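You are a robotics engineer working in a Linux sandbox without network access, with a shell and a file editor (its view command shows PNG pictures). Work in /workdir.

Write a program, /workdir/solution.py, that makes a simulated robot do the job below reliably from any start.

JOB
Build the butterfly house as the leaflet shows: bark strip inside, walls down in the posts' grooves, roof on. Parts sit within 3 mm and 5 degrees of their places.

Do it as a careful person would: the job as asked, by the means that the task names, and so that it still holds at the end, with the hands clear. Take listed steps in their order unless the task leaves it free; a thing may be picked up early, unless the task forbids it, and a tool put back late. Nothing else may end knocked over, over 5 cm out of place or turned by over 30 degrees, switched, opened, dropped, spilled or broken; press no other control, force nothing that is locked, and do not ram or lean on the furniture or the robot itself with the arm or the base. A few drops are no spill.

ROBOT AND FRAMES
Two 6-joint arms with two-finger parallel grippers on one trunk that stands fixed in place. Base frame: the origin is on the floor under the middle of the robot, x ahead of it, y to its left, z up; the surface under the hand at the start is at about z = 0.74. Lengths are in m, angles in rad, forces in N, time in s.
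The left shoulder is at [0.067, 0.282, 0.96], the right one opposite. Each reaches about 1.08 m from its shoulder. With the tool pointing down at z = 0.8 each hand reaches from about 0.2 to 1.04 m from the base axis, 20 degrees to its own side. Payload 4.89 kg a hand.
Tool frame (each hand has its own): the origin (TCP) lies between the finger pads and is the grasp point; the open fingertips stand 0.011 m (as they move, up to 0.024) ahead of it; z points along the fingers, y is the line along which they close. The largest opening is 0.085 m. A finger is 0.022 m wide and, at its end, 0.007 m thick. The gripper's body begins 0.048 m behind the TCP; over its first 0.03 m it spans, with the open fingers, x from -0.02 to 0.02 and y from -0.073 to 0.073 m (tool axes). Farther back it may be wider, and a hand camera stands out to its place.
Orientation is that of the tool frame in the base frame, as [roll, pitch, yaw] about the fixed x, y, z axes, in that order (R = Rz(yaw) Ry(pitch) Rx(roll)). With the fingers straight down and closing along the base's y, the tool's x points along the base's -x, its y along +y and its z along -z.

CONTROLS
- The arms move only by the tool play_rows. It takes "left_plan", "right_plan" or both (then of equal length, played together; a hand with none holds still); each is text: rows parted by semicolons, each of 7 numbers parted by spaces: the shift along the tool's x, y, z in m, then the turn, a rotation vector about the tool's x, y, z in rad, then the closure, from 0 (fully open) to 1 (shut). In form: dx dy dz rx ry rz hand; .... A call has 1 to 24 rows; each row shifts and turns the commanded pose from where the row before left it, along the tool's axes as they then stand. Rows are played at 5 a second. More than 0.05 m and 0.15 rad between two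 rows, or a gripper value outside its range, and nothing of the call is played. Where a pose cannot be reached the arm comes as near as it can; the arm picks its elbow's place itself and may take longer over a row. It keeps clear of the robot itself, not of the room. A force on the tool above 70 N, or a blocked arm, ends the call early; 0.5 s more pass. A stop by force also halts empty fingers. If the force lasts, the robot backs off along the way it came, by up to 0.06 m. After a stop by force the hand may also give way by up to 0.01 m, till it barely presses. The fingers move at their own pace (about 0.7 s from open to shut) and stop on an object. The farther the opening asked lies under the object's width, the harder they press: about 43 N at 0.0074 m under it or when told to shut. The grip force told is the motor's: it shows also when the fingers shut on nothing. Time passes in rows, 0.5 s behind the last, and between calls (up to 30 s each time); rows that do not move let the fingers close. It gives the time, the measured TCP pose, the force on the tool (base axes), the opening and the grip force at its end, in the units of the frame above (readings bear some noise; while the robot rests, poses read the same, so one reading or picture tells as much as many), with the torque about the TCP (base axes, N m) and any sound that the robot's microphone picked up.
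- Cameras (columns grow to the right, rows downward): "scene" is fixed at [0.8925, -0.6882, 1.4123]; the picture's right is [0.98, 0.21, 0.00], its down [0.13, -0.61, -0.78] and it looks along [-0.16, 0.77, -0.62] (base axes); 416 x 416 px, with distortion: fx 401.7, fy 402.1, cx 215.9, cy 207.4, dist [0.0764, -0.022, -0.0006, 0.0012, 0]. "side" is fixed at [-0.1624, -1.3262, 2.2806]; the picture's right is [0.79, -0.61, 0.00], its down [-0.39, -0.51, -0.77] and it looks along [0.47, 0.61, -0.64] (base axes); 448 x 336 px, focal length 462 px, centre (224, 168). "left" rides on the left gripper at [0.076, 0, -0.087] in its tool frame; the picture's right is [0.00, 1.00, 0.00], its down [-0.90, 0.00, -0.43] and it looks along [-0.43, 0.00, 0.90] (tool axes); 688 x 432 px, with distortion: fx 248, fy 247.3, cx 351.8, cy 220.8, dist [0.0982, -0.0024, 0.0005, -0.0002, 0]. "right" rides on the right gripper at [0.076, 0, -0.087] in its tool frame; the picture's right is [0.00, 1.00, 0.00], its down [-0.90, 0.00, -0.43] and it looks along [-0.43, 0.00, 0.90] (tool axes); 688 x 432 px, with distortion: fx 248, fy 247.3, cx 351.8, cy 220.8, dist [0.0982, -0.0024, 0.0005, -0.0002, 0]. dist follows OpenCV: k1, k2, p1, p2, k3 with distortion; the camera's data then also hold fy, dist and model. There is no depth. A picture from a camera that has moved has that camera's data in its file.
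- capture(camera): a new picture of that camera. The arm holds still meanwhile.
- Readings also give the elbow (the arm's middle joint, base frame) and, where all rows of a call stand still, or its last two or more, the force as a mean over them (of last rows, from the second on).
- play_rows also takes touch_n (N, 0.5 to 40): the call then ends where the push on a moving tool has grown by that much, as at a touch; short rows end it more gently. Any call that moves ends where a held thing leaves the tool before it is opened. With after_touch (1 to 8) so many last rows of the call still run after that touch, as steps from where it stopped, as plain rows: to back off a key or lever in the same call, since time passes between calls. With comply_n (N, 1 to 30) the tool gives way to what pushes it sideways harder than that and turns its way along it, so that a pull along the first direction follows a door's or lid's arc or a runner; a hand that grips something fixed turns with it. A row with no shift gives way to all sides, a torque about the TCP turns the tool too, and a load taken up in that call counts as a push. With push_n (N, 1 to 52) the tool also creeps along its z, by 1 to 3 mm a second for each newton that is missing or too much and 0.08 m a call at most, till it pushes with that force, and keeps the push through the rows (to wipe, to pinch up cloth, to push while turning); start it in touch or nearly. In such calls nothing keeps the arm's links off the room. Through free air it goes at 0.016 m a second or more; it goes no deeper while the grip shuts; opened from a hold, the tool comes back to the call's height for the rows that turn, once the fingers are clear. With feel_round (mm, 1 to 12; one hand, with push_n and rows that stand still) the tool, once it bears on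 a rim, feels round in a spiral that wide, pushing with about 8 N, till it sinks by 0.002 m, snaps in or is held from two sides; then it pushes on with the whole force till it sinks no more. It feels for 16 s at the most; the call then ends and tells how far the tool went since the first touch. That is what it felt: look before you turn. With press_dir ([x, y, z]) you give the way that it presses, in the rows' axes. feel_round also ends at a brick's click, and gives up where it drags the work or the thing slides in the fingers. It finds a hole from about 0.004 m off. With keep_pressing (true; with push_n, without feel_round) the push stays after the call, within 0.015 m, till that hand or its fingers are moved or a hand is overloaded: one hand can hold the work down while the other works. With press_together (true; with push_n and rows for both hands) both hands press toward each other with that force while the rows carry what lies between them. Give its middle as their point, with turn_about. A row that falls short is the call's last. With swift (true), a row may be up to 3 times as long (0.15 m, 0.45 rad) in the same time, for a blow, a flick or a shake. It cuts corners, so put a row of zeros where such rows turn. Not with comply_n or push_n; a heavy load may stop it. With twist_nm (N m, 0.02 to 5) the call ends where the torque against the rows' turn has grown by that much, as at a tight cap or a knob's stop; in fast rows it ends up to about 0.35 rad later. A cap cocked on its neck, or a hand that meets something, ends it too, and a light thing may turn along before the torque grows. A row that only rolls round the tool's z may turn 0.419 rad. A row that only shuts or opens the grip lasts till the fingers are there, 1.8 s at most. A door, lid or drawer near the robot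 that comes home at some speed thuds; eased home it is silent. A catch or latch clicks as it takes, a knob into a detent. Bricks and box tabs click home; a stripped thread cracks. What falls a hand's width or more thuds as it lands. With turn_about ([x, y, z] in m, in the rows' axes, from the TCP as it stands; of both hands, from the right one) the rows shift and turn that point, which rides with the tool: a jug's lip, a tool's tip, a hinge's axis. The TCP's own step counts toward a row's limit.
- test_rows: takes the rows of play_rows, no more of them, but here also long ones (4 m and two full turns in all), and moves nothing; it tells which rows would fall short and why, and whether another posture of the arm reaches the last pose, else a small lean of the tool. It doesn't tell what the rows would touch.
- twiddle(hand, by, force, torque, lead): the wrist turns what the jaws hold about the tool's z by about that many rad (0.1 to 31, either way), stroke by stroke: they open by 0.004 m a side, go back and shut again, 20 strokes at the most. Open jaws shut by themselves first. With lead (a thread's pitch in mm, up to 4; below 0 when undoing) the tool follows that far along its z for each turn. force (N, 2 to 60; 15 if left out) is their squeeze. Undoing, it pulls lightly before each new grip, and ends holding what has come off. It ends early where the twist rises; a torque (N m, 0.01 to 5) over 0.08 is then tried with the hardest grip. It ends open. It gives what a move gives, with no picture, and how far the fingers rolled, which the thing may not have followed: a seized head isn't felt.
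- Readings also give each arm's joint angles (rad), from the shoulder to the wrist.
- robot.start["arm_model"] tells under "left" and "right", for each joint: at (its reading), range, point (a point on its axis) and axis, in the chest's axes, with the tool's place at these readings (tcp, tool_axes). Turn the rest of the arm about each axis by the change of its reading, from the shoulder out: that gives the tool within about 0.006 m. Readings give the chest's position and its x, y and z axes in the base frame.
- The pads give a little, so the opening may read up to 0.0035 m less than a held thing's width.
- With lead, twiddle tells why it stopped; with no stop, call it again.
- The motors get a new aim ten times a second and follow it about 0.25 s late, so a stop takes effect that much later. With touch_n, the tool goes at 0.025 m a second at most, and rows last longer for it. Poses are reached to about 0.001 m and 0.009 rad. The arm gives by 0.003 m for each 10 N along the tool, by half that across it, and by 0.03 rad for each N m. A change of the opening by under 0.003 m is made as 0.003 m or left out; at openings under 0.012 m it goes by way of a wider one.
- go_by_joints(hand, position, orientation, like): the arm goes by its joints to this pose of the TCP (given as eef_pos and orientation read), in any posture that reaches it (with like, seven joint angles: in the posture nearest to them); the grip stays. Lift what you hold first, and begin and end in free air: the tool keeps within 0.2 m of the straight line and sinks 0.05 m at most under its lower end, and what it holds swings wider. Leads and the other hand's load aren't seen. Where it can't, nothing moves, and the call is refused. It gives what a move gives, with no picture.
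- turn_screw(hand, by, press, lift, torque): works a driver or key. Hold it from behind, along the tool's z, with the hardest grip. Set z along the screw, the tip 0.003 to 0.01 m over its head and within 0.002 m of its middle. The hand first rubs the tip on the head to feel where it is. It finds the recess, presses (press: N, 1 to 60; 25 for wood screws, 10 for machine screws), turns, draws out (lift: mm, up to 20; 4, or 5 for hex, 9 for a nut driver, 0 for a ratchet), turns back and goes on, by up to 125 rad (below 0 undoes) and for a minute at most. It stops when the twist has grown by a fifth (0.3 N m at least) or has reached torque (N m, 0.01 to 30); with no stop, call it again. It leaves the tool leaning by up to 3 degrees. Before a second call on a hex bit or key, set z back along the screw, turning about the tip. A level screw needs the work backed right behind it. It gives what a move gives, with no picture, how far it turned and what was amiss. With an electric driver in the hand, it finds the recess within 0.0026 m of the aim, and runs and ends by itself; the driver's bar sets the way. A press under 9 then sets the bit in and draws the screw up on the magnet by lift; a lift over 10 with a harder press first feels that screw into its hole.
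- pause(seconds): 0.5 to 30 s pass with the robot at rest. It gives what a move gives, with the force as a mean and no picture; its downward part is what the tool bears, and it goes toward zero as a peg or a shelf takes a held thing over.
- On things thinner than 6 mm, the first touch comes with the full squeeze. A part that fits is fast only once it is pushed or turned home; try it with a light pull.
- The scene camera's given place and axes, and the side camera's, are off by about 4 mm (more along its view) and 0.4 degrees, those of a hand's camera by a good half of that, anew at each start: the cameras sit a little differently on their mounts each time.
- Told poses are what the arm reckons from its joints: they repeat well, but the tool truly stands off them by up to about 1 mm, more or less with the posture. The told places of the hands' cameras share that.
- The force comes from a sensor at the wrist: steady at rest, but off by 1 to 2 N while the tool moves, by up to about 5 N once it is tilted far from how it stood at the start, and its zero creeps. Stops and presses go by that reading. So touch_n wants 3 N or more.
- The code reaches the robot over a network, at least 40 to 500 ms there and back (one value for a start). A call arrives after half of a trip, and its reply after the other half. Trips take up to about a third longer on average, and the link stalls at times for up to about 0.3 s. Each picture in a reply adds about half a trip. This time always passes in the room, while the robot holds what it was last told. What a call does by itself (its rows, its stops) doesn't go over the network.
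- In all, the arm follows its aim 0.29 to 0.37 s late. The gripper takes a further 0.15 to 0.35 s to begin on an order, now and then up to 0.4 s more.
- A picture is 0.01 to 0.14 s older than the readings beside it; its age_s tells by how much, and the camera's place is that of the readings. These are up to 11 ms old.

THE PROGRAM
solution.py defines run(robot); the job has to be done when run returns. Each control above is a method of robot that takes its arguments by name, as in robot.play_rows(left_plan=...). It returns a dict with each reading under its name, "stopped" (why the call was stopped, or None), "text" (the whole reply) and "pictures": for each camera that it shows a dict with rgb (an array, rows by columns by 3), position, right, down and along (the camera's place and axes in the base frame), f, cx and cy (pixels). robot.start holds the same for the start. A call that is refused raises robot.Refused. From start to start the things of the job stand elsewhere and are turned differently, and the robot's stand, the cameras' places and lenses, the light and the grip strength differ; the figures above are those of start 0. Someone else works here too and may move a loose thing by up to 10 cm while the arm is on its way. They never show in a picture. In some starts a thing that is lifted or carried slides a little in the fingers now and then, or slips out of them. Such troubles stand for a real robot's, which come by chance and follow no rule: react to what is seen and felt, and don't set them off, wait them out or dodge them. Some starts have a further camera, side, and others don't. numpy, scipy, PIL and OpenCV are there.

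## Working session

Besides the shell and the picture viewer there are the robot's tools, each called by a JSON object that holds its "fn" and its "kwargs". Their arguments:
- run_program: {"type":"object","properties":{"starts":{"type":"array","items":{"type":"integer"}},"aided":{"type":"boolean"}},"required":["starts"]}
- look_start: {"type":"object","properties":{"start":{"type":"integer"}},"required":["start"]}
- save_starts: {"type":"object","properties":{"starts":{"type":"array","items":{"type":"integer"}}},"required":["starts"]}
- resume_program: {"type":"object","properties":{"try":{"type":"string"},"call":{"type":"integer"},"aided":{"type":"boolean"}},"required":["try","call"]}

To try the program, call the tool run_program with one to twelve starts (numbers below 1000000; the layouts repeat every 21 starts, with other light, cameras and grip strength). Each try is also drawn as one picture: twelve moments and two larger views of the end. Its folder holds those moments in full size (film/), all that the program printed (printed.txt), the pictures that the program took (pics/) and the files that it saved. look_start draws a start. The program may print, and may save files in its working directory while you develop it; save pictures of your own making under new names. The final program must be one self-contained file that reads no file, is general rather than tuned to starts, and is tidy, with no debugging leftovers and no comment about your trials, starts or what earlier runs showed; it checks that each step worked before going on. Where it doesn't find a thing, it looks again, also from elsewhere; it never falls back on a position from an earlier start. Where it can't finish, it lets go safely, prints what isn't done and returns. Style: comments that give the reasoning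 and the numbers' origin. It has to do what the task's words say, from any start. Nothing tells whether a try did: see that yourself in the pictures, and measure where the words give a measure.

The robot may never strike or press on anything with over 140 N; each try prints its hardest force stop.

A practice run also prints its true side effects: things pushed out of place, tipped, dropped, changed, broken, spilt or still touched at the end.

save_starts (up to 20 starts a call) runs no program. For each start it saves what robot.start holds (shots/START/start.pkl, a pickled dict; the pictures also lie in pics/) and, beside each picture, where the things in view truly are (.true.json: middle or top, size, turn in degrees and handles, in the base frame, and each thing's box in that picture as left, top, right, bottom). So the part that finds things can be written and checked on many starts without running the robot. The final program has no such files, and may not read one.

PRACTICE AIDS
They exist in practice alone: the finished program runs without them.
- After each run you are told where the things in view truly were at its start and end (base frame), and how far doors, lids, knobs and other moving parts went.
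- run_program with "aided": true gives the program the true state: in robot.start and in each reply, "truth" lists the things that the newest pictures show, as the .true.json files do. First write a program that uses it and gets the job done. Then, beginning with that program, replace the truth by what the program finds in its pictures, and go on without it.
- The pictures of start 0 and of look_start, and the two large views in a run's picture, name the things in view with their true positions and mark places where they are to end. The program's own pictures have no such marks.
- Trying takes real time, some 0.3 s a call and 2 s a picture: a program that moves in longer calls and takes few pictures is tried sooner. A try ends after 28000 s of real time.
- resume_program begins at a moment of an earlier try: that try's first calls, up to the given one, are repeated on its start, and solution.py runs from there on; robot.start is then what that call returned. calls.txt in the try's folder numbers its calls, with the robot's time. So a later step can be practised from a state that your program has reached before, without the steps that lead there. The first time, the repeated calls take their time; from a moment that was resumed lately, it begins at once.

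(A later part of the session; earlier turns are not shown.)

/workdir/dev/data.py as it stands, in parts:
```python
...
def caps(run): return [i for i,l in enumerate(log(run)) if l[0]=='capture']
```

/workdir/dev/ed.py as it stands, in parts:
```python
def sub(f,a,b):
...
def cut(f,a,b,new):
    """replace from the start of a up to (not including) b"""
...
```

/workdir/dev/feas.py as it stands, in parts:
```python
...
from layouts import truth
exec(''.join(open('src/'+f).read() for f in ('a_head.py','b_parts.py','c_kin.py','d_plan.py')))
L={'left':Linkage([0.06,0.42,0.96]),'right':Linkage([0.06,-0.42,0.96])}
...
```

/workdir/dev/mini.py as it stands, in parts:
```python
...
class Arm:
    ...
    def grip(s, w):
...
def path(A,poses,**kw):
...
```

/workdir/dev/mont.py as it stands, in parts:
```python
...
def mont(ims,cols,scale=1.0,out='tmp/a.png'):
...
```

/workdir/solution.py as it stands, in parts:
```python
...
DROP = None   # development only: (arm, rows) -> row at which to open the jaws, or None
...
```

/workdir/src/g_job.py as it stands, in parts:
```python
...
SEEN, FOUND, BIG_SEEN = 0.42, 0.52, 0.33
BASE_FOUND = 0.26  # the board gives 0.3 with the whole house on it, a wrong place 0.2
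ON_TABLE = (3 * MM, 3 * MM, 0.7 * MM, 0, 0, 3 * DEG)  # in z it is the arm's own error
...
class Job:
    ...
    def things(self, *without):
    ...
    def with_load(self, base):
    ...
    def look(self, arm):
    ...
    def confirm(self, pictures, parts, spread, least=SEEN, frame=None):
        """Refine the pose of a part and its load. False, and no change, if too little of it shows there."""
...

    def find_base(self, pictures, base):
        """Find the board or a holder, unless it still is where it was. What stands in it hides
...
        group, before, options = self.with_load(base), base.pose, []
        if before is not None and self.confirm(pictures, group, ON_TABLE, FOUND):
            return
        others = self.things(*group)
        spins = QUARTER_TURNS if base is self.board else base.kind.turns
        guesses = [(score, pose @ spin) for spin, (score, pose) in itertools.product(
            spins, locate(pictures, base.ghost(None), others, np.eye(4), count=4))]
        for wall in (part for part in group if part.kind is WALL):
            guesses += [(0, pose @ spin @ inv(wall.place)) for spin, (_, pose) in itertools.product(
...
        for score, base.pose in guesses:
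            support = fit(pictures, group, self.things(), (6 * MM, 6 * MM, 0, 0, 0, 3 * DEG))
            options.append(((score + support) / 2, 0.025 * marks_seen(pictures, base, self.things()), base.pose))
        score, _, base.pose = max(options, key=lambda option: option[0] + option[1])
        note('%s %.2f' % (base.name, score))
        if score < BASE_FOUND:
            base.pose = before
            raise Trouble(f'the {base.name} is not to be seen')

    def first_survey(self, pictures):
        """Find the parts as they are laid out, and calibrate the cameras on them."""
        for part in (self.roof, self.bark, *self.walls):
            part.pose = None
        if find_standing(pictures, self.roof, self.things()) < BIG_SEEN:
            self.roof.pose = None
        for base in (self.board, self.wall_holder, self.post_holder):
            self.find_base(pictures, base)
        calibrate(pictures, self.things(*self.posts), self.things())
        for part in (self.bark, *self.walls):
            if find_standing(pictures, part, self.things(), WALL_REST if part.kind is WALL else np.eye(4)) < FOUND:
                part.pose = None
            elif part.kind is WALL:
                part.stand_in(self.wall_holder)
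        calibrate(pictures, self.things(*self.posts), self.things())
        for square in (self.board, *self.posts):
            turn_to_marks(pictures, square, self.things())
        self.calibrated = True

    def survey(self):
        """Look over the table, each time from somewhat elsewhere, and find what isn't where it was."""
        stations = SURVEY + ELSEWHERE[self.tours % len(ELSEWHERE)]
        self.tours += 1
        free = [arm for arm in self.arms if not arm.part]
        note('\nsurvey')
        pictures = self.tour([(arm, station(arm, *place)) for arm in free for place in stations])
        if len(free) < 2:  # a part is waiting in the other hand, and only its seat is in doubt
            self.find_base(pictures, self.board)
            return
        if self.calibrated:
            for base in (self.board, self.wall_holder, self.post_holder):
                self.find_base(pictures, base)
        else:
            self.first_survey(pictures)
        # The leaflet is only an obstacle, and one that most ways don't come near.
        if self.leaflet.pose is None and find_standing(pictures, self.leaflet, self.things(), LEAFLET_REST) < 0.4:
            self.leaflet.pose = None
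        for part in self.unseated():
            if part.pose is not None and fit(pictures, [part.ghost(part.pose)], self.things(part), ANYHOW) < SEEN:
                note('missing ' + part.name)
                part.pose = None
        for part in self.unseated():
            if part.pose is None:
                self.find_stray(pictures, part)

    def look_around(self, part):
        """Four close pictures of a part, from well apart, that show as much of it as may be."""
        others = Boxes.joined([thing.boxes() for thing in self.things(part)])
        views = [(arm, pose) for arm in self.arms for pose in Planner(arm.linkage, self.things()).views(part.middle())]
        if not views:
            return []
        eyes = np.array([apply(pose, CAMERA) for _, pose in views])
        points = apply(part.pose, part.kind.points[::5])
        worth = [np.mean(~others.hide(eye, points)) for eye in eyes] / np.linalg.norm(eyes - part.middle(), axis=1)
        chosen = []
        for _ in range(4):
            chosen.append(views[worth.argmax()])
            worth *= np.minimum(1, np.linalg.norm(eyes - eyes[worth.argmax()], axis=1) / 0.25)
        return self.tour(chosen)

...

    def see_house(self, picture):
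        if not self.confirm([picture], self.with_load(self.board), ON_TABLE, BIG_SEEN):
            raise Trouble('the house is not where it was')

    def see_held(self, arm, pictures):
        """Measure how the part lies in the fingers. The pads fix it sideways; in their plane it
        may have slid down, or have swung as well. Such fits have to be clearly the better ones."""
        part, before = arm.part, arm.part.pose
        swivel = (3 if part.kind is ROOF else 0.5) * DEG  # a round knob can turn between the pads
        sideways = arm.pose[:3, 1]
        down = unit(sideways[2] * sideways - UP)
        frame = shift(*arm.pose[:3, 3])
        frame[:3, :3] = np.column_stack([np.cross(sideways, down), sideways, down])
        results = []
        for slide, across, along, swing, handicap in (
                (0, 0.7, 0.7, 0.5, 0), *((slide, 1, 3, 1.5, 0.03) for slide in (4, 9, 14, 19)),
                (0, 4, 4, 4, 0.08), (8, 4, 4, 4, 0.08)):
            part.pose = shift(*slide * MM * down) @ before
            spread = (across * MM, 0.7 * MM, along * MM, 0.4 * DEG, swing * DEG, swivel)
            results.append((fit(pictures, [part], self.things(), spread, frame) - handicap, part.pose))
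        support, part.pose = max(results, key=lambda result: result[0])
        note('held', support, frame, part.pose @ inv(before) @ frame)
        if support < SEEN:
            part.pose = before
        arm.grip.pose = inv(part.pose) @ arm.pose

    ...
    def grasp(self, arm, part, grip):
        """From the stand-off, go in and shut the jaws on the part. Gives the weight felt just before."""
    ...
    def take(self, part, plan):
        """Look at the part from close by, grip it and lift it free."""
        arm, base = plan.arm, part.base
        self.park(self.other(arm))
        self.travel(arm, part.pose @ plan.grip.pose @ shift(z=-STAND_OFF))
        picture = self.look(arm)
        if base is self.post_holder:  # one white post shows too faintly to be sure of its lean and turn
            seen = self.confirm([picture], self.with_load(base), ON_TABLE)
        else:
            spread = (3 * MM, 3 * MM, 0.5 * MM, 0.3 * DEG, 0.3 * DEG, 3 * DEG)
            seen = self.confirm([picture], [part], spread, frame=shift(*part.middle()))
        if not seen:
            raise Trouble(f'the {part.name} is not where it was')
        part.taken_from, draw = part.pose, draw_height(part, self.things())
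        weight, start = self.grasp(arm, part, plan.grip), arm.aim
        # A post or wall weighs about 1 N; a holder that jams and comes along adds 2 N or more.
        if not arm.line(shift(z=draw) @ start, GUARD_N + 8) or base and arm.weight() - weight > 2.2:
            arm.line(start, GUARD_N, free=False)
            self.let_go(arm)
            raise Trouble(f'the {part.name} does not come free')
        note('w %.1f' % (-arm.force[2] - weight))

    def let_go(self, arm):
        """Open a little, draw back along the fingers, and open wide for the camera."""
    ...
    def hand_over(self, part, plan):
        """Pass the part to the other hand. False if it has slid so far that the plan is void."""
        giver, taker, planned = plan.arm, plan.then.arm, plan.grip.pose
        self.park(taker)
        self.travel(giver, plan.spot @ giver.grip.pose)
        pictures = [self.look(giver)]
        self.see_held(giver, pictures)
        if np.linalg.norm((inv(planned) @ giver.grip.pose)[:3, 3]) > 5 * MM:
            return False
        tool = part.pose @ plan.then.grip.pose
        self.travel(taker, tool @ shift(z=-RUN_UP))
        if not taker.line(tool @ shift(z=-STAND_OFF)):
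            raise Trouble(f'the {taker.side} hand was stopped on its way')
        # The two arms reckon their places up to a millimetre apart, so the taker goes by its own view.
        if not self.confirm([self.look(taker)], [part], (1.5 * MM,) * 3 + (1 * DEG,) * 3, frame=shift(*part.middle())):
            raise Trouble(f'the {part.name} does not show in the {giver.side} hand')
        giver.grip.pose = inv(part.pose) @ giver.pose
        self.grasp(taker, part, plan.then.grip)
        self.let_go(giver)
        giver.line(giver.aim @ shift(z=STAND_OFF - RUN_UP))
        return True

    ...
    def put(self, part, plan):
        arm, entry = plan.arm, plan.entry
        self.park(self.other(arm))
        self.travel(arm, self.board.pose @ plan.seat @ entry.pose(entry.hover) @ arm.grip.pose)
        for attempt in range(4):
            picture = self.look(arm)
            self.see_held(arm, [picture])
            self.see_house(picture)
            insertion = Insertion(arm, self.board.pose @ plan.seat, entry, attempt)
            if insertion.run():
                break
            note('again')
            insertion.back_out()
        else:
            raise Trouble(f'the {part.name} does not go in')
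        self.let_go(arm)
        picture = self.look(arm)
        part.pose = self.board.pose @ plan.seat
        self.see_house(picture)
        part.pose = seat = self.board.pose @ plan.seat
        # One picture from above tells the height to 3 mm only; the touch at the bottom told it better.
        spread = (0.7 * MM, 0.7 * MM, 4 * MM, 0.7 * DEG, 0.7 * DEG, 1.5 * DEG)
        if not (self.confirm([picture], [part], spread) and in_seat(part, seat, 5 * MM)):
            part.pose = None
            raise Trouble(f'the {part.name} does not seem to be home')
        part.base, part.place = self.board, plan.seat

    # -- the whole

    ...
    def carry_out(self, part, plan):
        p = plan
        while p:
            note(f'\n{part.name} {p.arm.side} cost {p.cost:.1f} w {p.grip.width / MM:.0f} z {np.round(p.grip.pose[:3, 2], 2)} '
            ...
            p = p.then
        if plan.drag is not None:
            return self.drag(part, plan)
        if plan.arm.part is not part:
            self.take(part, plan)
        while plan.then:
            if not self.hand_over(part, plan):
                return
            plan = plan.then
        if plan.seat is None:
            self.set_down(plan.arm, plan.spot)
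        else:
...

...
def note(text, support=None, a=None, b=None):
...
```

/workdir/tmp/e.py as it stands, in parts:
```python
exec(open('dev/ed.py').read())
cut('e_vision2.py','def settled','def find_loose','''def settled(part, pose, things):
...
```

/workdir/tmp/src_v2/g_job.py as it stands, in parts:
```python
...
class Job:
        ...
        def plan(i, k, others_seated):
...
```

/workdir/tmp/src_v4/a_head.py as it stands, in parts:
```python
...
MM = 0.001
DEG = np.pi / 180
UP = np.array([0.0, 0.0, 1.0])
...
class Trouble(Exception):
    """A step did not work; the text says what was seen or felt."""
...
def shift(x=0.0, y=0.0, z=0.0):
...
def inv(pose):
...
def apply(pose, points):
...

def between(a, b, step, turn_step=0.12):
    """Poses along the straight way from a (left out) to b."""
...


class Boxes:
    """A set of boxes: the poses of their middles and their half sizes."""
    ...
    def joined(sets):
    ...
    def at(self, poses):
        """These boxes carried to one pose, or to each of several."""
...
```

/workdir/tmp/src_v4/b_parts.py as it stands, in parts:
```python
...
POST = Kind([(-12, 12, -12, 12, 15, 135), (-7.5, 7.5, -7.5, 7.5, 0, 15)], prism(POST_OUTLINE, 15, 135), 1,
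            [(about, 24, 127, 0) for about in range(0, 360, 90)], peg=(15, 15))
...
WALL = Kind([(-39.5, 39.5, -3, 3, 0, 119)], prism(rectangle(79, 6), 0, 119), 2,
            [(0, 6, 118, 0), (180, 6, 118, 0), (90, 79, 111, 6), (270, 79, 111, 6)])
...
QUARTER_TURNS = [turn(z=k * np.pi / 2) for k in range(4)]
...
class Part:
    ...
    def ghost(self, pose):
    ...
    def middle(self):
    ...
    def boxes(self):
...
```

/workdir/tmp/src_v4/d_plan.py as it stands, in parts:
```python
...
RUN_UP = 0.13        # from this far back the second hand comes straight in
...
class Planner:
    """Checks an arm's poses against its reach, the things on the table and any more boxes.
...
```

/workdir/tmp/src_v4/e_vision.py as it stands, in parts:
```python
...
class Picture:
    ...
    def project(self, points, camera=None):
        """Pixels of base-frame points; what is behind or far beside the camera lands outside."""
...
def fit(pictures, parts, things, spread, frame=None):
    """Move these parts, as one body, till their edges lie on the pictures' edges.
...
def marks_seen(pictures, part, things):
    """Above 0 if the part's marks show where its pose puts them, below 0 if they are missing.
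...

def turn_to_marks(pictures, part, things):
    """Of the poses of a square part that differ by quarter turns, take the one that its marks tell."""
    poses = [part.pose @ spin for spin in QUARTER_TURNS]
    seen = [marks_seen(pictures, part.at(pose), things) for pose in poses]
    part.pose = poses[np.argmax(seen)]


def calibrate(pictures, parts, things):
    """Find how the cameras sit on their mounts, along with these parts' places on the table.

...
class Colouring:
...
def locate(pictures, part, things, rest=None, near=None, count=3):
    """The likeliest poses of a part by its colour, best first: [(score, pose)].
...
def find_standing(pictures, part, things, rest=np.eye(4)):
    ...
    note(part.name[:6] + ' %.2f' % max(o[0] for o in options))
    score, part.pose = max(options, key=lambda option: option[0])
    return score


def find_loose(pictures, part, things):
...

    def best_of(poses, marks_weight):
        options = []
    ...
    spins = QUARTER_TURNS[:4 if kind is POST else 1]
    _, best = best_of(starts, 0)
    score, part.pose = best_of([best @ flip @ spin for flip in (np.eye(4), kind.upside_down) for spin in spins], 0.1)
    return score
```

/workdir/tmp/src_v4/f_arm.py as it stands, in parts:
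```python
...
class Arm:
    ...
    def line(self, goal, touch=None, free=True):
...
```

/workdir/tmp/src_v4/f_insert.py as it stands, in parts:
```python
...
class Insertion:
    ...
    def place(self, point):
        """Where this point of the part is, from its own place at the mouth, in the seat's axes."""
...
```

View /workdir/tmp/a.png

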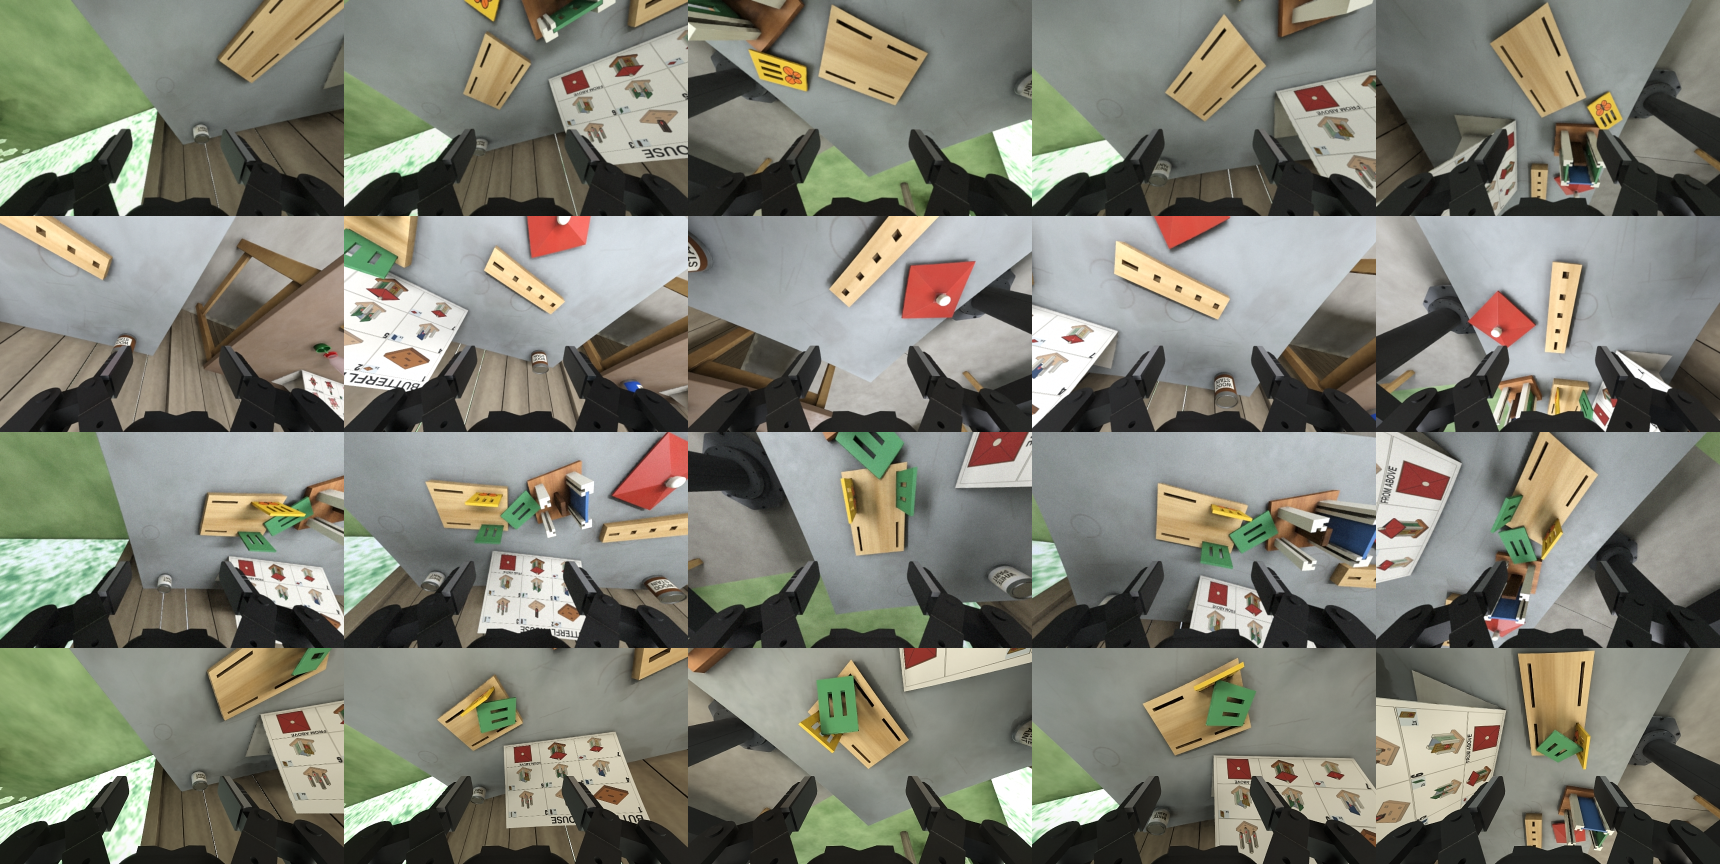

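```bash
cd /workdir && cat > tmp/e1.py <<'E'
exec(open('dev/ed.py').read())
cut('g_job.py','    def find_base(self','    def first_survey','''    def find_base(self, pictures, base):
        """Find the board or a holder, unless it still is where it was. What stands in it hides
        much of its colour, but adds edges, and the walls in it can be searched for as well."""
        group, before = self.with_load(base), base.pose
        if before is not None and self.confirm(pictures, group, ON_TABLE, FOUND):
            return

        def tried(colour_score, pose):
            base.pose = pose
            support = fit(pictures, group, self.things(), (6 * MM, 6 * MM, 0, 0, 0, 3 * DEG))
            score = (colour_score + support) / 2
            return score + 0.025 * marks_seen(pictures, base, self.things()), score, colour_score, base.pose

        others = self.things(*group)
        guesses = locate(pictures, base.ghost(None), others, np.eye(4), count=4)
        for wall in (part for part in group if part.kind is WALL):
            guesses += [(0, pose @ spin @ inv(wall.place)) for spin, (_, pose) in itertools.product(
                WALL.turns, locate(pictures, wall.ghost(None), others, shift(z=wall.place[2, 3]), count=2))]
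        *_, colour_score, pose = best_of(tried(*guess) for guess in guesses)
        spins = QUARTER_TURNS if base is self.board else base.kind.turns
        _, score, _, base.pose = best_of(tried(colour_score, pose @ spin) for spin in spins)
        note('%s %.2f' % (base.name, score))
        if score < BASE_FOUND:
            base.pose = before
            raise Trouble(f'the {base.name} is not to be seen')

''')
sub('a_head.py','''def between(a, b''','''def best_of(options):
    """Of tuples that begin with a score, the one with the highest."""
    return max(options, key=lambda option: option[0])


def between(a, b''')
sub('e_vision.py',"score, part.pose = max(options, key=lambda option: option[0])","score, part.pose = best_of(options)")
sub('g_job.py',"support, part.pose = max(results, key=lambda result: result[0])","support, part.pose = best_of(results)")
s=open('src/e_vision.py').read().replace("def best_of(poses, marks_weight)","def likeliest(poses, marks_weight)").replace("_, best = best_of(starts, 0)","_, best = likeliest(starts, 0)").replace("score, part.pose = best_of([best @","score, part.pose = likeliest([best @"); open('src/e_vision.py','w').write(s)
sub('g_job.py',"""            self.find_base(pictures, self.board)
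            return
""","""            return self.find_base(pictures + self.look_around(self.board, 0.15), self.board)
""")
cut('g_job.py','    def look_around(self','        if not views:','''    def look_around(self, part, over=0.0):
        """Four close pictures of a part, from well apart, that show as much of it as may be.
        The hands head for a point this far over its middle."""
        others = Boxes.joined([thing.boxes() for thing in self.things(part)])
        views = [(arm, pose) for arm in self.arms if not arm.part
                 for pose in Planner(arm.linkage, self.things()).views(part.middle() + over * UP)]
''')
# the post's turn
cut('e_vision.py','def turn_to_marks','def calibrate','''def turn_to_marks(pictures, part, things):
    """Turn a square part by as many quarters as its marks clearly call for. True if it was turned."""
    poses = [part.pose @ spin for spin in QUARTER_TURNS]
    quarters = np.argmax([marks_seen(pictures, part.at(pose), things) for pose in poses] + np.array([0.1, 0, 0, 0]))
    part.pose = poses[quarters]
    return quarters > 0


''')
sub('g_job.py','''    def see_house(self''','''    def grooves_differ(self, picture, part):
        """A lying post hides some of its faces, but a close view of its top shows both grooves.
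        If they aren't where they were thought to be, its pose is mended and the plan is void."""
        return part.kind is POST and turn_to_marks([picture], part, self.things())

    def see_house(self''')
sub('g_job.py','''        """Look at the part from close by, grip it and lift it free."""''','''        """Look at the part from close by, grip it and lift it free. False if the look voids the plan."""''')
sub('g_job.py','''        part.taken_from, draw =''','''        if plan.grip.on_top and self.grooves_differ(picture, part):
            return False
        part.taken_from, draw =''')
sub('g_job.py','''        note('w %.1f' % (-arm.force[2] - weight))
''','''        note('w %.1f' % (-arm.force[2] - weight))
        return True
''')
sub('g_job.py','''False if it has slid so far that the plan is void."""''','''False if it lies so differently that the plan is void."""''')
cut('g_job.py',"        if not self.confirm([self.look(taker)]","        self.grasp(taker",'''        picture = self.look(taker)
        if not self.confirm([picture], [part], (1.5 * MM,) * 3 + (1 * DEG,) * 3, frame=shift(*part.middle())):
            raise Trouble(f'the {part.name} does not show in the {giver.side} hand')
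        void = plan.then.grip.on_top and self.grooves_differ(picture, part)
        giver.grip.pose = inv(part.pose) @ giver.pose
        if void:
            taker.line(tool @ shift(z=-RUN_UP))
            return False
''')
sub('g_job.py','''        if plan.arm.part is not part:
            self.take(part, plan)
''','''        if plan.arm.part is not part and not self.take(part, plan):
            return
''')
sub('g_job.py','''        part.base, part.place = self.board, plan.seat

    # -- the whole''','''        if self.grooves_differ(picture, part):
            raise Trouble(f'the grooves of the {part.name} face the wrong way')
        part.base, part.place = self.board, plan.seat

    # -- the whole''')
E
python tmp/e1.py; grep -n "best_of\|likeliest" src/*.py; cat tmp/t13.py
```

```text
src/a_head.py:67:def best_of(options):
src/e_vision.py:309:    """The likeliest poses of a part by its colour, best first: [(score, pose)].
src/e_vision.py:370:    """Give a thing that stands as it should its likeliest pose. Returns how well colour and edges agree."""
src/e_vision.py:379:    score, part.pose = best_of(options)
src/e_vision.py:390:    def likeliest(poses, marks_weight):
src/e_vision.py:405:    _, best = likeliest(starts, 0)
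src/e_vision.py:406:    score, part.pose = likeliest([best @ flip @ spin for flip in (np.eye(4), kind.upside_down) for spin in spins], 0.1)
src/g_job.py:133:        *_, colour_score, pose = best_of(tried(*guess) for guess in guesses)
src/g_job.py:135:        _, score, _, base.pose = best_of(tried(colour_score, pose @ spin) for spin in spins)
src/g_job.py:246:        support, part.pose = best_of(results)
exec(open('dev/cases.py').read())
notes=[]; NOTE=notes.append
runs=[r[5:] for r in sorted(glob.glob('runs/021_*')+glob.glob('runs/022_*')+glob.glob('runs/028_*'))]
seen=set(); n=0
for run in runs:
    k=int(run.split('start')[1])
    if k in seen: continue
    seen.add(k); n+=1
    if n%2!=int(sys.argv[1]) or k not in (0,12,19,9,13,10): continue
    C=caps(run); ref,_=at(run,C[10]); P=[at(run,c)[1] for c in C[:10]]
    job=Job(FakeRobot(log(run)[0][2]))
    for p in P: p.arm=job.arms[p.arm.side=='right']
    notes.clear(); t=time.time()
    try: job.first_survey(P)
    except Trouble as e: print(run,e); continue
    worst=0
    for a,b in zip([job.board,job.post_holder,job.wall_holder,job.roof,job.bark,*job.posts,job.walls[0],job.walls[3]],[ref.board,ref.post_holder,ref.wall_holder,ref.roof,ref.bark,*ref.posts,ref.walls[0],ref.walls[3]]):
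        if a.pose is None or b.pose is None: print(' none',a.name); continue
        worst=max(worst,np.linalg.norm(a.pose[:3,3]-b.pose[:3,3])/MM,min(abs(untwist(inv(a.pose@s)@b.pose)[5]) for s in a.kind.turns)/DEG)
    print(run,'worst %.1f'%worst,[x[-4:] for x in notes[1:4]],'%.0fs'%(time.time()-t))
```

```bash
cd /workdir && grep -n "" runs/031_start29/notes.txt | sed -n '28,60p' | cut -c1-420
```

```text
28:yellow wall right cost 0.0 w 6 z [ 0.26  0.   -0.97] [1. 0.]@421; yellow  0.74 [-0.3 -0.6 -0.1 -0.2 0.1 0.1]; w 1.0; held 0.73 [-0.5 -0.1 0.0 -0.2 -0.3 -0.1]; floor b 0.75 [0.8 -0.1 0.2 0.0 0.0 -0.1]; peck -3.4 -0.1 h -10.0; peck 0.7 0.0 h -17.9; home 1 -0.5 F [ 0.5 -0.2  1.5]; floor b 0.68 [0.3 0.5 -0.5 0.0 0.0 -0.1]; yellow  0.79 [-0.0 -0.1 0.4 0.2 -0.0 -0.3]; 
29:roof left cost 0.0 w 24 z [ 0.26  0.   -0.97] [0. 0.]@448; roof 0.87 [0.5 -0.2 -0.0 -0.0 0.1 0.0]; w 2.4; DROP roof; 
30:TROUBLE the roof slipped out of the left hand@458; 
31:survey@461; floor b 0.65 [4.0 -3.7 0.4 0.0 0.0 2.8]; wall ho 0.79 [-0.3 -0.0 0.4 0.0 0.0 0.0]; post ho 0.72 [-0.2 -0.3 -0.2 0.0 0.0 0.1]; 
32:stray roof guesses 0@485; 0.55/-0.01 0.59/0.39; loose 0.30 at [0.696 0.147 0.828] up [ 0.08 -0.96  0.28]; 0.49/0.00 0.48/-0.00; loose 0.25 at [0.696 0.15  0.811] up [-0.09  1.    0.01]; 
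33:TROUBLE the roof is not to be seen@507; 
34:survey@507; floor b 0.69 [0.3 -0.0 -0.1 0.0 0.0 -0.1]; wall ho 0.83 [-0.1 0.1 -0.2 0.0 0.0 0.1]; post ho 0.76 [0.2 0.2 -0.0 0.0 0.0 -0.1]; 
35:stray roof guesses 0@531; 0.66/-0.01 0.63/0.28; loose 0.31 at [0.695 0.146 0.82 ] up [ 0.08 -0.97  0.23]; 0.72/-0.04 0.74/0.40; loose 0.37 at [0.698 0.127 0.808] up [ 0.06 -0.69  0.73]; 
36:TROUBLE the roof is not to be seen@555; 
37:survey@555; floor b 0.59 [-0.4 0.4 -0.1 0.0 0.0 -0.2]; wall ho 0.81 [0.1 -0.1 -0.2 0.0 0.0 -0.1]; post ho 0.79 [0.0 -0.0 0.0 0.0 0.0 0.1]; 
38:stray roof guesses 0@578; 0.57/-0.05 0.72/0.05; loose 0.36 at [ 1.086 -0.274  0.774] up [-0.4   0.11  0.91]; 0.37/0.05 0.23/-0.05; loose 0.18 at [ 1.092 -0.324  0.766] up [0.06 0.08 1.  ]; 
39:TROUBLE the roof is not to be seen@599; 
40:survey@599; floor b 0.68 [0.2 -0.4 0.2 0.0 0.0 0.3]; wall ho 0.79 [-0.0 0.1 0.2 0.0 0.0 -0.1]; post ho 0.73 [-0.3 -0.1 -0.2 0.0 0.0 0.0]; 
41:stray roof guesses 0@624; 0.70/-0.04 0.71/0.52; loose 0.35 at [0.697 0.138 0.818] up [ 0.05 -0.68  0.73]; 0.61/0.34 0.56/-0.02; loose 0.31 at [0.697 0.14  0.812] up [ 0.08 -0.93  0.35]; 
42:TROUBLE the roof is not to be seen@648; 
43:survey@648; floor b 0.69 [0.1 0.0 -0.1 0.0 0.0 -0.1]; wall ho 0.82 [0.1 0.1 0.0 0.0 0.0 0.1]; post ho 0.76 [0.1 0.1 0.2 0.0 0.0 -0.1]; 
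44:stray roof guesses 0@672; 0.58/0.17 0.39/-0.01; loose 0.29 at [0.695 0.149 0.812] up [ 0.06 -0.98  0.19]; 1.14/-0.04 1.15/0.45; loose 0.57 at [0.699 0.109 0.792] up [ 0.05 -0.68  0.73]; 
45:roof left cost 2.2 w 24 z [-0.5   0.29 -0.82] [0. 0.]@694; roof 0.85 [-0.1 -0.1 0.0 0.0 -0.2 0.0]; 
46:TROUBLE the jaws closed to 0 mm on the roof@700; 
47:survey@703; floor b 0.61 [-0.5 -0.0 -0.3 0.0 0.0 -0.2]; wall ho 0.82 [0.0 0.1 -0.7 0.0 0.0 -0.1]; post ho 0.79 [0.1 0.1 -0.1 0.0 0.0 0.0]; 
48:roof right cost 1.6 w 24 z [-0.48  0.13 -0.87] [0. 0.]@726; roof 0.80 [-0.4 0.2 -0.2 -0.1 0.0 0.0]; 
49:TROUBLE the jaws closed to 0 mm on the roof@733; 
50:survey@736; floor b 0.70 [0.3 0.0 0.4 0.0 0.0 0.3]; wall ho 0.80 [-0.1 -0.2 0.6 0.0 0.0 0.0]; post ho 0.73 [-0.2 -0.1 -0.1 0.0 0.0 0.1]; 
51:roof left cost 1.6 w 24 z [-0.37  0.21 -0.91] [0. 0.]@762; roof 0.80 [0.1 0.1 0.1 0.0 -0.0 -0.0]; 
52:TROUBLE the jaws closed to 0 mm on the roof@770; 
53:survey@773; floor b 0.68 [0.3 0.0 -0.1 0.0 0.0 -0.0]; wall ho 0.81 [0.2 0.0 0.3 0.0 0.0 0.1]; post ho 0.77 [0.2 0.1 0.3 0.0 0.0 -0.1]; 
54:roof right cost 1.4 w 24 z [-0.45  0.45 -0.77] [0. 0.]@797; roof 0.64 [-0.3 -0.2 -0.5 -0.0 -0.1 -0.0]; 
55:TROUBLE the jaws closed to 0 mm on the roof@804; 
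56:survey@807; floor b 0.61 [-0.4 0.2 0.0 0.0 0.0 -0.2]; wall ho 0.83 [0.0 -0.1 -0.4 0.0 0.0 -0.1]; post ho 0.77 [-0.0 -0.1 0.1 0.0 0.0 0.0]; 
57:roof left cost 2.3 w 24 z [-0.35  0.35 -0.87] [0. 0.]@832; roof 0.79 [0.9 -0.2 1.2 0.3 0.4 0.1]; 
58:TROUBLE the jaws closed to 0 mm on the roof@839; 
59:survey@842; floor b 0.67 [0.3 -0.1 -0.0 0.0 0.0 0.3]; wall ho 0.79 [-0.2 0.1 0.2 0.0 0.0 -0.0]; post ho 0.73 [-0.1 -0.0 -0.3 0.0 0.0 0.0]; 
60:roof right cost 2.2 w 24 z [-0.35  0.35 -0.87] [0. 0.]@866; roof 0.85 [-0.2 -0.4 0.1 0.1 0.1 -0.0]; 
```

```bash
cd /workdir && cat > tmp/u8.py <<'E'
exec(open('dev/data.py').read())
r='031_start29'; ims=[]
C=[c for c in caps(r) if 672<c<700]
print(C)
for c in C[:4]+C[-1:]:
    job,p=at(r,c,True)
    if job.roof.pose is None: job.roof.pose=at(r,C[-1],True)[0].roof.pose
    im=p.raw[...,::-1].copy()
    S=np.array(list(itertools.product((-1,1),repeat=3)))
    B=job.roof.boxes()
    for P,h in zip(B.poses,B.halves):
        cv2.polylines(im,[cv2.convexHull(p.project(apply(P,S*h)).astype(np.int32))],True,(255,255,0),1)
    ims.append(im)
    print([t for t in p.rawtruth if 'roof' in t['name']])
c=[c for c in caps(r) if c>720][0]
ims.append(at(r,[c for c in caps(r) if c>726][0])[1].raw[...,::-1])
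mont(ims,2,1,'tmp/a.png')
E
python tmp/u8.py; grep -h "roof" runs/0*/notes.txt | grep -c "stray roof"; grep -h "stray roof" runs/0*/notes.txt | grep -o "loose.*" | cut -c1-150 | head -40
```

```text
[677, 679, 682, 685, 687, 690, 692, 694, 696]
[{'name': 'red roof', 'centre': [0.699, 0.125, 0.775], 'size': [0.144, 0.144, 0.077], 'yaw': -176.0, 'tilt': 137, 'foot_top_z': [0.697, 0.852]}]
[{'name': 'red roof', 'centre': [0.699, 0.125, 0.775], 'size': [0.144, 0.144, 0.077], 'yaw': -176.0, 'tilt': 137, 'foot_top_z': [0.697, 0.852]}]
[{'name': 'red roof', 'centre': [0.699, 0.125, 0.775], 'size': [0.144, 0.144, 0.077], 'yaw': -176.0, 'tilt': 137, 'foot_top_z': [0.697, 0.852]}]
[{'name': 'red roof', 'centre': [0.699, 0.125, 0.775], 'size': [0.144, 0.144, 0.077], 'yaw': -176.0, 'tilt': 137, 'foot_top_z': [0.697, 0.852]}]
[{'name': 'red roof', 'centre': [0.699, 0.125, 0.775], 'size': [0.144, 0.144, 0.077], 'yaw': -176.0, 'tilt': 137, 'foot_top_z': [0.697, 0.852]}]
13
loose 0.81 at [0.85  0.173 0.763] up [-0.15  0.04  0.99]; 
loose 0.52 at [0.707 0.215 0.755] up [ 0. -0.  1.]; 
loose 0.83 at [0.78  0.35  0.755] up [0. 0. 1.]; 
loose 0.82 at [0.714 0.215 0.755] up [ 0. -0.  1.]; 
loose 0.79 at [0.711 0.212 0.755] up [0. 0. 1.]; 
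loose 0.81 at [0.738 0.221 0.755] up [0. 0. 1.]; 
loose 0.85 at [0.751 0.211 0.755] up [-0.  0.  1.]; 
loose 0.30 at [0.696 0.147 0.828] up [ 0.08 -0.96  0.28]; 0.49/0.00 0.48/-0.00; loose 0.25 at [0.696 0.15  0.811] up [-0.09  1.    0.01]; 
loose 0.31 at [0.695 0.146 0.82 ] up [ 0.08 -0.97  0.23]; 0.72/-0.04 0.74/0.40; loose 0.37 at [0.698 0.127 0.808] up [ 0.06 -0.69  0.73]; 
loose 0.36 at [ 1.086 -0.274  0.774] up [-0.4   0.11  0.91]; 0.37/0.05 0.23/-0.05; loose 0.18 at [ 1.092 -0.324  0.766] up [0.06 0.08 1.  ]; 
loose 0.35 at [0.697 0.138 0.818] up [ 0.05 -0.68  0.73]; 0.61/0.34 0.56/-0.02; loose 0.31 at [0.697 0.14  0.812] up [ 0.08 -0.93  0.35]; 
loose 0.29 at [0.695 0.149 0.812] up [ 0.06 -0.98  0.19]; 1.14/-0.04 1.15/0.45; loose 0.57 at [0.699 0.109 0.792] up [ 0.05 -0.68  0.73]; 
loose 0.79 at [0.775 0.078 0.759] up [0.01 0.08 1.  ]; 
```

View /workdir/tmp/a.png

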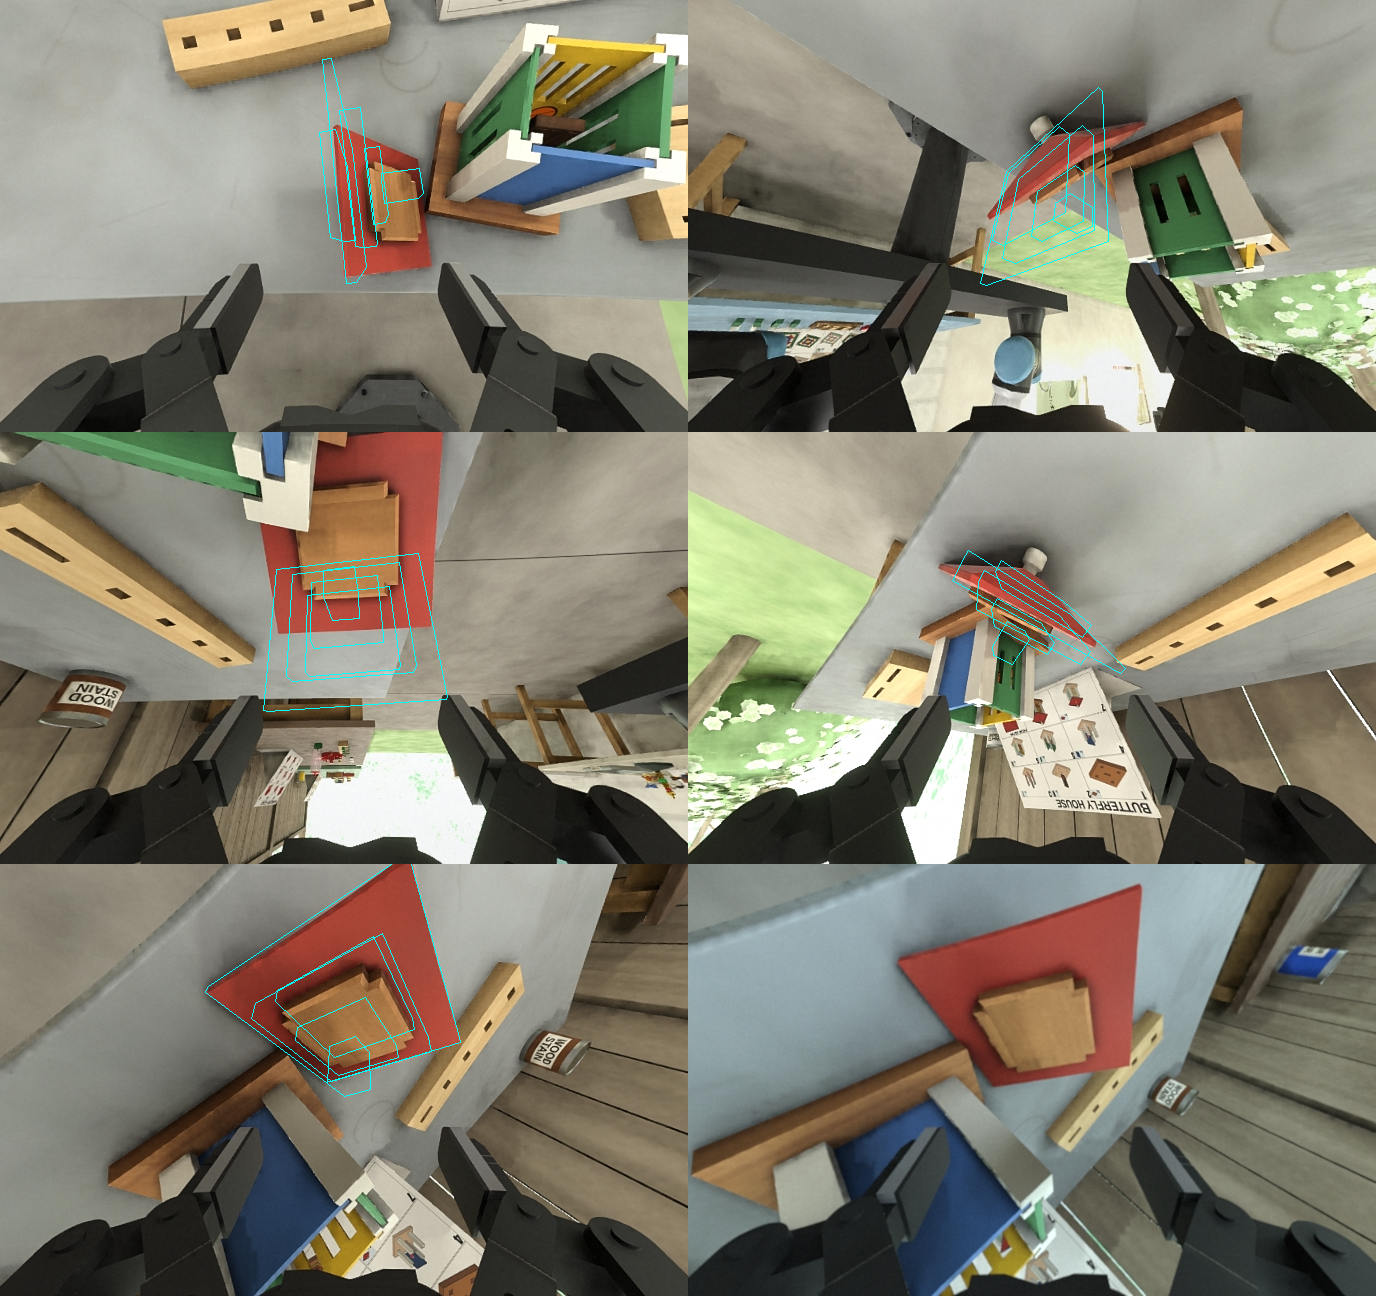

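```bash
cd /workdir && for d in runs/02[1-8]_* ; do if ! grep -q DROP $d/notes.txt 2>/dev/null && ! grep -q "^DROP = " $d/solution.py; then echo "$d: $(grep -h 'Setback' $d/printed.txt | sed 's/Setback: the //; s/ slipped out of the \(.\).* hand./(slip \1)/' | tr '\n' ' ' | cut -c1-200) $(grep -c 'is built' $d/printed.txt)"; fi; done; echo; for d in runs/02[4-9]_* runs/03*; do python - "$d" <<'E'
import sys,re
n=open(sys.argv[1]+'/notes.txt').read() if __import__('os').path.exists(sys.argv[1]+'/notes.txt') else ''
real=[m.group(2) for m in re.finditer(r'(DROP [^;]*; )?\nTROUBLE the ([a-z0-9 ]*) slipped',n) if not m.group(1)]
if 'DROP' in n and real: print(sys.argv[1],real)
E
done
```

```text
runs/021_start0:  0
runs/021_start1:  0
runs/021_start10:  0
runs/021_start12:  0
runs/021_start14:  0
runs/021_start2:  0
runs/021_start4:  0
runs/021_start6:  0
runs/021_start7:  0
runs/021_start9:  0

runs/024_start0 ['bark strip']
runs/031_start21 ['post 4', 'roof']
```

```bash
cd /workdir && for d in runs/02[1-8]_* ; do n=$d/notes.txt; [ -f $n ] || n=$d/printed.txt; if ! grep -q "DROP " $n; then echo "$d: $(grep -ho 'TROUBLE [^@;]*' $n | sed 's/TROUBLE the //; s/ slipped out of the \(.\).* hand/(slip \1)/' | tr '\n' ',' | cut -c1-200) $(grep -c 'is built' $d/printed.txt)"; fi; done
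```

```text
runs/021_start0:  0
runs/021_start1:  0
runs/021_start10:  0
runs/021_start12:  0
runs/021_start14:  0
runs/021_start2:  0
runs/021_start4:  0
runs/021_start6:  0
runs/021_start7:  0
runs/021_start9:  0
runs/023_start12:  0
runs/025_start0:  0
runs/026_start0:  0
runs/028_start36:  1
runs/028_start38: bark strip(slip l),bark strip(slip r),bark strip(slip l),bark strip(slip l),roof(slip l), 1
runs/028_start41: bark strip(slip l), 1
runs/028_start43:  1
runs/028_start45: green wall 2(slip r),green wall 2 is not to be seen,green wall 2 is not to be seen,green wall 2 is not to be seen,floor board is not to be seen,green wall 2 is not to be seen,green wall 2 is not to be 0
runs/028_start47:  1
```

```bash
cd /workdir && for d in runs/01[5-9]_* runs/02[0-3]_* ; do echo "$d: $(grep -ho '[a-z0-9 ]* slipped[a-z ]*\|lost [a-z0-9 ]*\|not where[a-z ]*' $d/printed.txt | tr '\n' ',' | cut -c1-160) | $(tail -n 2 $d/printed.txt | tr '\n' ' ' | tail -c 90)"; done | head -70
```

```text
runs/015_start8:  |  1.3]; again 0.00; Not finished: the bark strip does not go in calls 60 pictures 16 cpu 9 
runs/016_start8:  |  0.1 0.6]; Not finished: the left hand was stopped on its way calls 90 pictures 21 cpu 10 
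runs/017_start11:  | Not finished: the blue wall does not go in calls 359 pictures 34 cpu 18 
runs/017_start19:  | Not finished: the bark strip does not go in calls 60 pictures 16 cpu 9 
runs/017_start3:  | Not finished: the bark strip does not go in calls 59 pictures 16 cpu 9 
runs/018_start11:  | 2], [0.745, 0.88], -12.0, 0), ('blue', [0.942, -0.15, 0.945], [0.883, 1.007], -102.0, 4)] 
runs/019_start11:  | ], [0.745, 0.88], -12.0, 0), ('blue', [0.945, -0.146, 0.945], [0.883, 1.007], -102.0, 4)] 
runs/020_start11:  | calls 212 pictures 40 cpu 29 
runs/020_start19:  | Not finished: the bark strip does not go in calls 60 pictures 16 cpu 16 
runs/020_start3:  | calls 215 pictures 40 cpu 27 
runs/021_start0:  | calls 217 pictures 40 cpu 26 
runs/021_start1: not where it was, | Not finished: the house is not where it was calls 108 pictures 24 cpu 21 
runs/021_start10:  | calls 228 pictures 43 cpu 34 
runs/021_start12:  | calls 220 pictures 40 cpu 26 
runs/021_start14:  | calls 220 pictures 41 cpu 27 
runs/021_start2:  | calls 228 pictures 42 cpu 27 
runs/021_start4:  | Not finished: the left hand was stopped on its way calls 239 pictures 42 cpu 26 
runs/021_start6:  | Not finished: the left hand was stopped on its way calls 86 pictures 20 cpu 19 
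runs/021_start7:  | Not finished: the bark strip does not go in calls 60 pictures 16 cpu 16 
runs/021_start9:  | calls 223 pictures 40 cpu 26 
runs/022_start0:  | calls 98 pictures 30 cpu 16 
runs/022_start10:  | calls 148 pictures 39 cpu 21 
runs/022_start11:  | calls 148 pictures 40 cpu 20 
runs/022_start12:  | calls 183 pictures 46 cpu 21 
runs/022_start13:  | calls 143 pictures 40 cpu 18 
runs/022_start14:  | calls 176 pictures 46 cpu 22 
runs/022_start16:  | calls 106 pictures 27 cpu 17 
runs/022_start19:  | calls 178 pictures 46 cpu 21 
runs/022_start2:  | calls 142 pictures 39 cpu 18 
runs/022_start3:  | calls 148 pictures 37 cpu 19 
runs/022_start5:  | calls 143 pictures 39 cpu 18 
runs/022_start9:  | calls 165 pictures 42 cpu 21 
runs/023_start12:  | st 4, blue wall, green wall 1, green wall 2, yellow wall, roof. calls 28 pictures 4 cpu 0 
```

```bash
cd /workdir && cat src/c_kin.py; cat > tmp/t13b.sh <<'E'
(python tmp/t13.py 0 > tmp/o1.txt & python tmp/t13.py 1 > tmp/o2.txt; wait); cat tmp/o1.txt tmp/o2.txt
E
bash tmp/t13b.sh
```

```text
# ----------------------------------------------------------------------------- the arm's shape

# Lengths of the links, from robot.start["arm_model"].
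UPPER_ARM, FOREARM, WRIST_OUT, WRIST_AHEAD, WRIST_TO_TCP = 0.425, 0.392, 0.134, 0.1, 0.242
STRETCH = 0.808   # shoulder to wrist at the most: nearer to the full 0.817 the elbow is too slow
ROLL = 2.95       # the last joint ends at 3.05
HAND_DOWN = turn(y=np.pi)
CAMERA = np.array([0.076, 0, -0.087])  # in the tool frame
OPEN = 0.085      # the jaws' widest opening


def fingertip(opening):
    """How far the fingertips stand ahead of the TCP: they swing forward as they close."""
    return np.interp(opening, [0.015, 0.04, 0.065, 0.085], [0.024, 0.0215, 0.017, 0.011])


@functools.lru_cache
def hand_boxes(opening):
    """Fingers, their linkages, body, wrist, camera and the box opposite it, in the tool frame."""
    inner, tip = opening / MM / 2, fingertip(opening) / MM
    spans = [(-20, 20, -73, 73, -100, -48), (-40, 40, -40, 40, -290, -78),
             (36, 98, -20, 20, -125, -82), (-58, -30, -20, 20, -122, -83)]
    for side in (1, -1):
        spans += [(-11, 11, side * inner, side * (inner + 13), tip - 40, tip),
                  (-16, 16, side * inner, side * (inner + 33), tip - 75, tip - 37)]
    return Boxes.spanning(*spans)


class Linkage:
    """Kinematics of one arm, with its elbow up and the tool pointing more or less down.

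    A posture is (pan, wrist's radius, wrist's height, pitch, sideways lean, roll). The wrist's
    reach is a disc in radius and height, so every blend of two good postures is good too.
    """

    def __init__(self, shoulder):
        self.shoulder = np.asarray(shoulder, float)
        self.sideways = -np.sign(shoulder[1]) * WRIST_OUT

    @staticmethod
    def _plane(pan):
        zero = np.zeros_like(pan)
        return np.stack([np.cos(pan), np.sin(pan), zero], -1), np.stack([-np.sin(pan), np.cos(pan), zero], -1)

    def postures(self, poses):
        poses = np.reshape(poses, (-1, 4, 4))
        x, z = poses[:, :3, 0], poses[:, :3, 2]
        centre = poses[:, :3, 3] - WRIST_TO_TCP * z - self.shoulder
        distance = np.maximum(np.hypot(centre[:, 0], centre[:, 1]), WRIST_OUT)
        pan = np.arctan2(centre[:, 1], centre[:, 0]) - np.arcsin(self.sideways / distance)
        out, left = self._plane(pan)
        ahead = unit(np.cross(z, left))
        wrist = centre - WRIST_AHEAD * ahead
        return np.stack([pan, (wrist * out).sum(1), wrist[:, 2], np.arctan2(ahead[:, 2], (ahead * out).sum(1)),
                         np.arcsin((z * left).sum(1)),
                         np.arctan2((x * np.cross(ahead, z)).sum(1), -(x * ahead).sum(1))], 1)

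    def _joints(self, postures):
        pan, radius, height, pitch = postures.T[:4]
        out, left = self._plane(pan)
        wrist = self.shoulder + radius[:, None] * out + height[:, None] * UP
        ahead = np.cos(pitch)[:, None] * out + np.sin(pitch)[:, None] * UP
        return out, left, wrist, ahead

    def poses(self, postures):
        postures = np.reshape(postures, (-1, 6))
        _, left, wrist, ahead = self._joints(postures)
        lean, roll = postures[:, 4:5], postures[:, 5:6]
        z = np.cos(lean) * np.cross(left, ahead) + np.sin(lean) * left
        x = np.sin(roll) * np.cross(ahead, z) - np.cos(roll) * ahead
        tcp = wrist + self.sideways * left + WRIST_AHEAD * ahead + WRIST_TO_TCP * z
        return self._frames(x, np.cross(z, x), z, tcp)

    @staticmethod
    def _frames(x, y, z, origin):
        frames = np.tile(np.eye(4), (len(x), 1, 1))
        frames[:, :3] = np.stack([x, y, z, origin], -1)
        return frames

    def spare(self, poses):
        """How much reach is left at the worst of these neighbouring poses; below 0: none."""
        postures = self.postures(poses)
        roll = postures[:, 5]
        if np.abs(roll).max() > ROLL or np.ptp(roll) > np.pi or np.abs(postures[:, 3:5]).max() > 65 * DEG:
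            return -1.0
        return STRETCH - np.hypot(postures[:, 1], postures[:, 2]).max()

    def boxes(self, poses):
        """The wrist's housings and the forearm at these tool poses."""
        postures = self.postures(poses)
        out, left, wrist, ahead = self._joints(postures)
        stretch = np.clip(np.hypot(postures[:, 1], postures[:, 2]), 0.1, UPPER_ARM + FOREARM)
        slope = np.arctan2(postures[:, 2], postures[:, 1]) - np.arccos(
            np.clip((stretch ** 2 + FOREARM ** 2 - UPPER_ARM ** 2) / (2 * stretch * FOREARM), -1, 1))
        along = np.cos(slope)[:, None] * out + np.sin(slope)[:, None] * UP
        housing = self._frames(ahead, left, np.cross(ahead, left), wrist + self.sideways * left + 0.04 * ahead)
        forearm = self._frames(along, left, np.cross(along, left),
                               wrist + self.sideways / 4 * left - 0.17 * along)
        return Boxes(np.r_[housing, forearm], np.repeat([(0.1, 0.055, 0.055), (0.22, 0.085, 0.055)], len(out), 0))

021_start12 worst 0.6 ['0.60', '0.47', '0.44'] 28s
021_start9 worst 0.6 ['0.60', '0.41', '0.49'] 31s
022_start13 worst 0.7 ['0.57', '0.46', '0.47'] 22s
022_start19 worst 0.5 ['0.54', '0.42', '0.48'] 22s
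021_start0 worst 0.8 ['0.55', '0.41', '0.48'] 29s
021_start10 worst 0.4 ['0.61', '0.45', '0.50'] 30s
```

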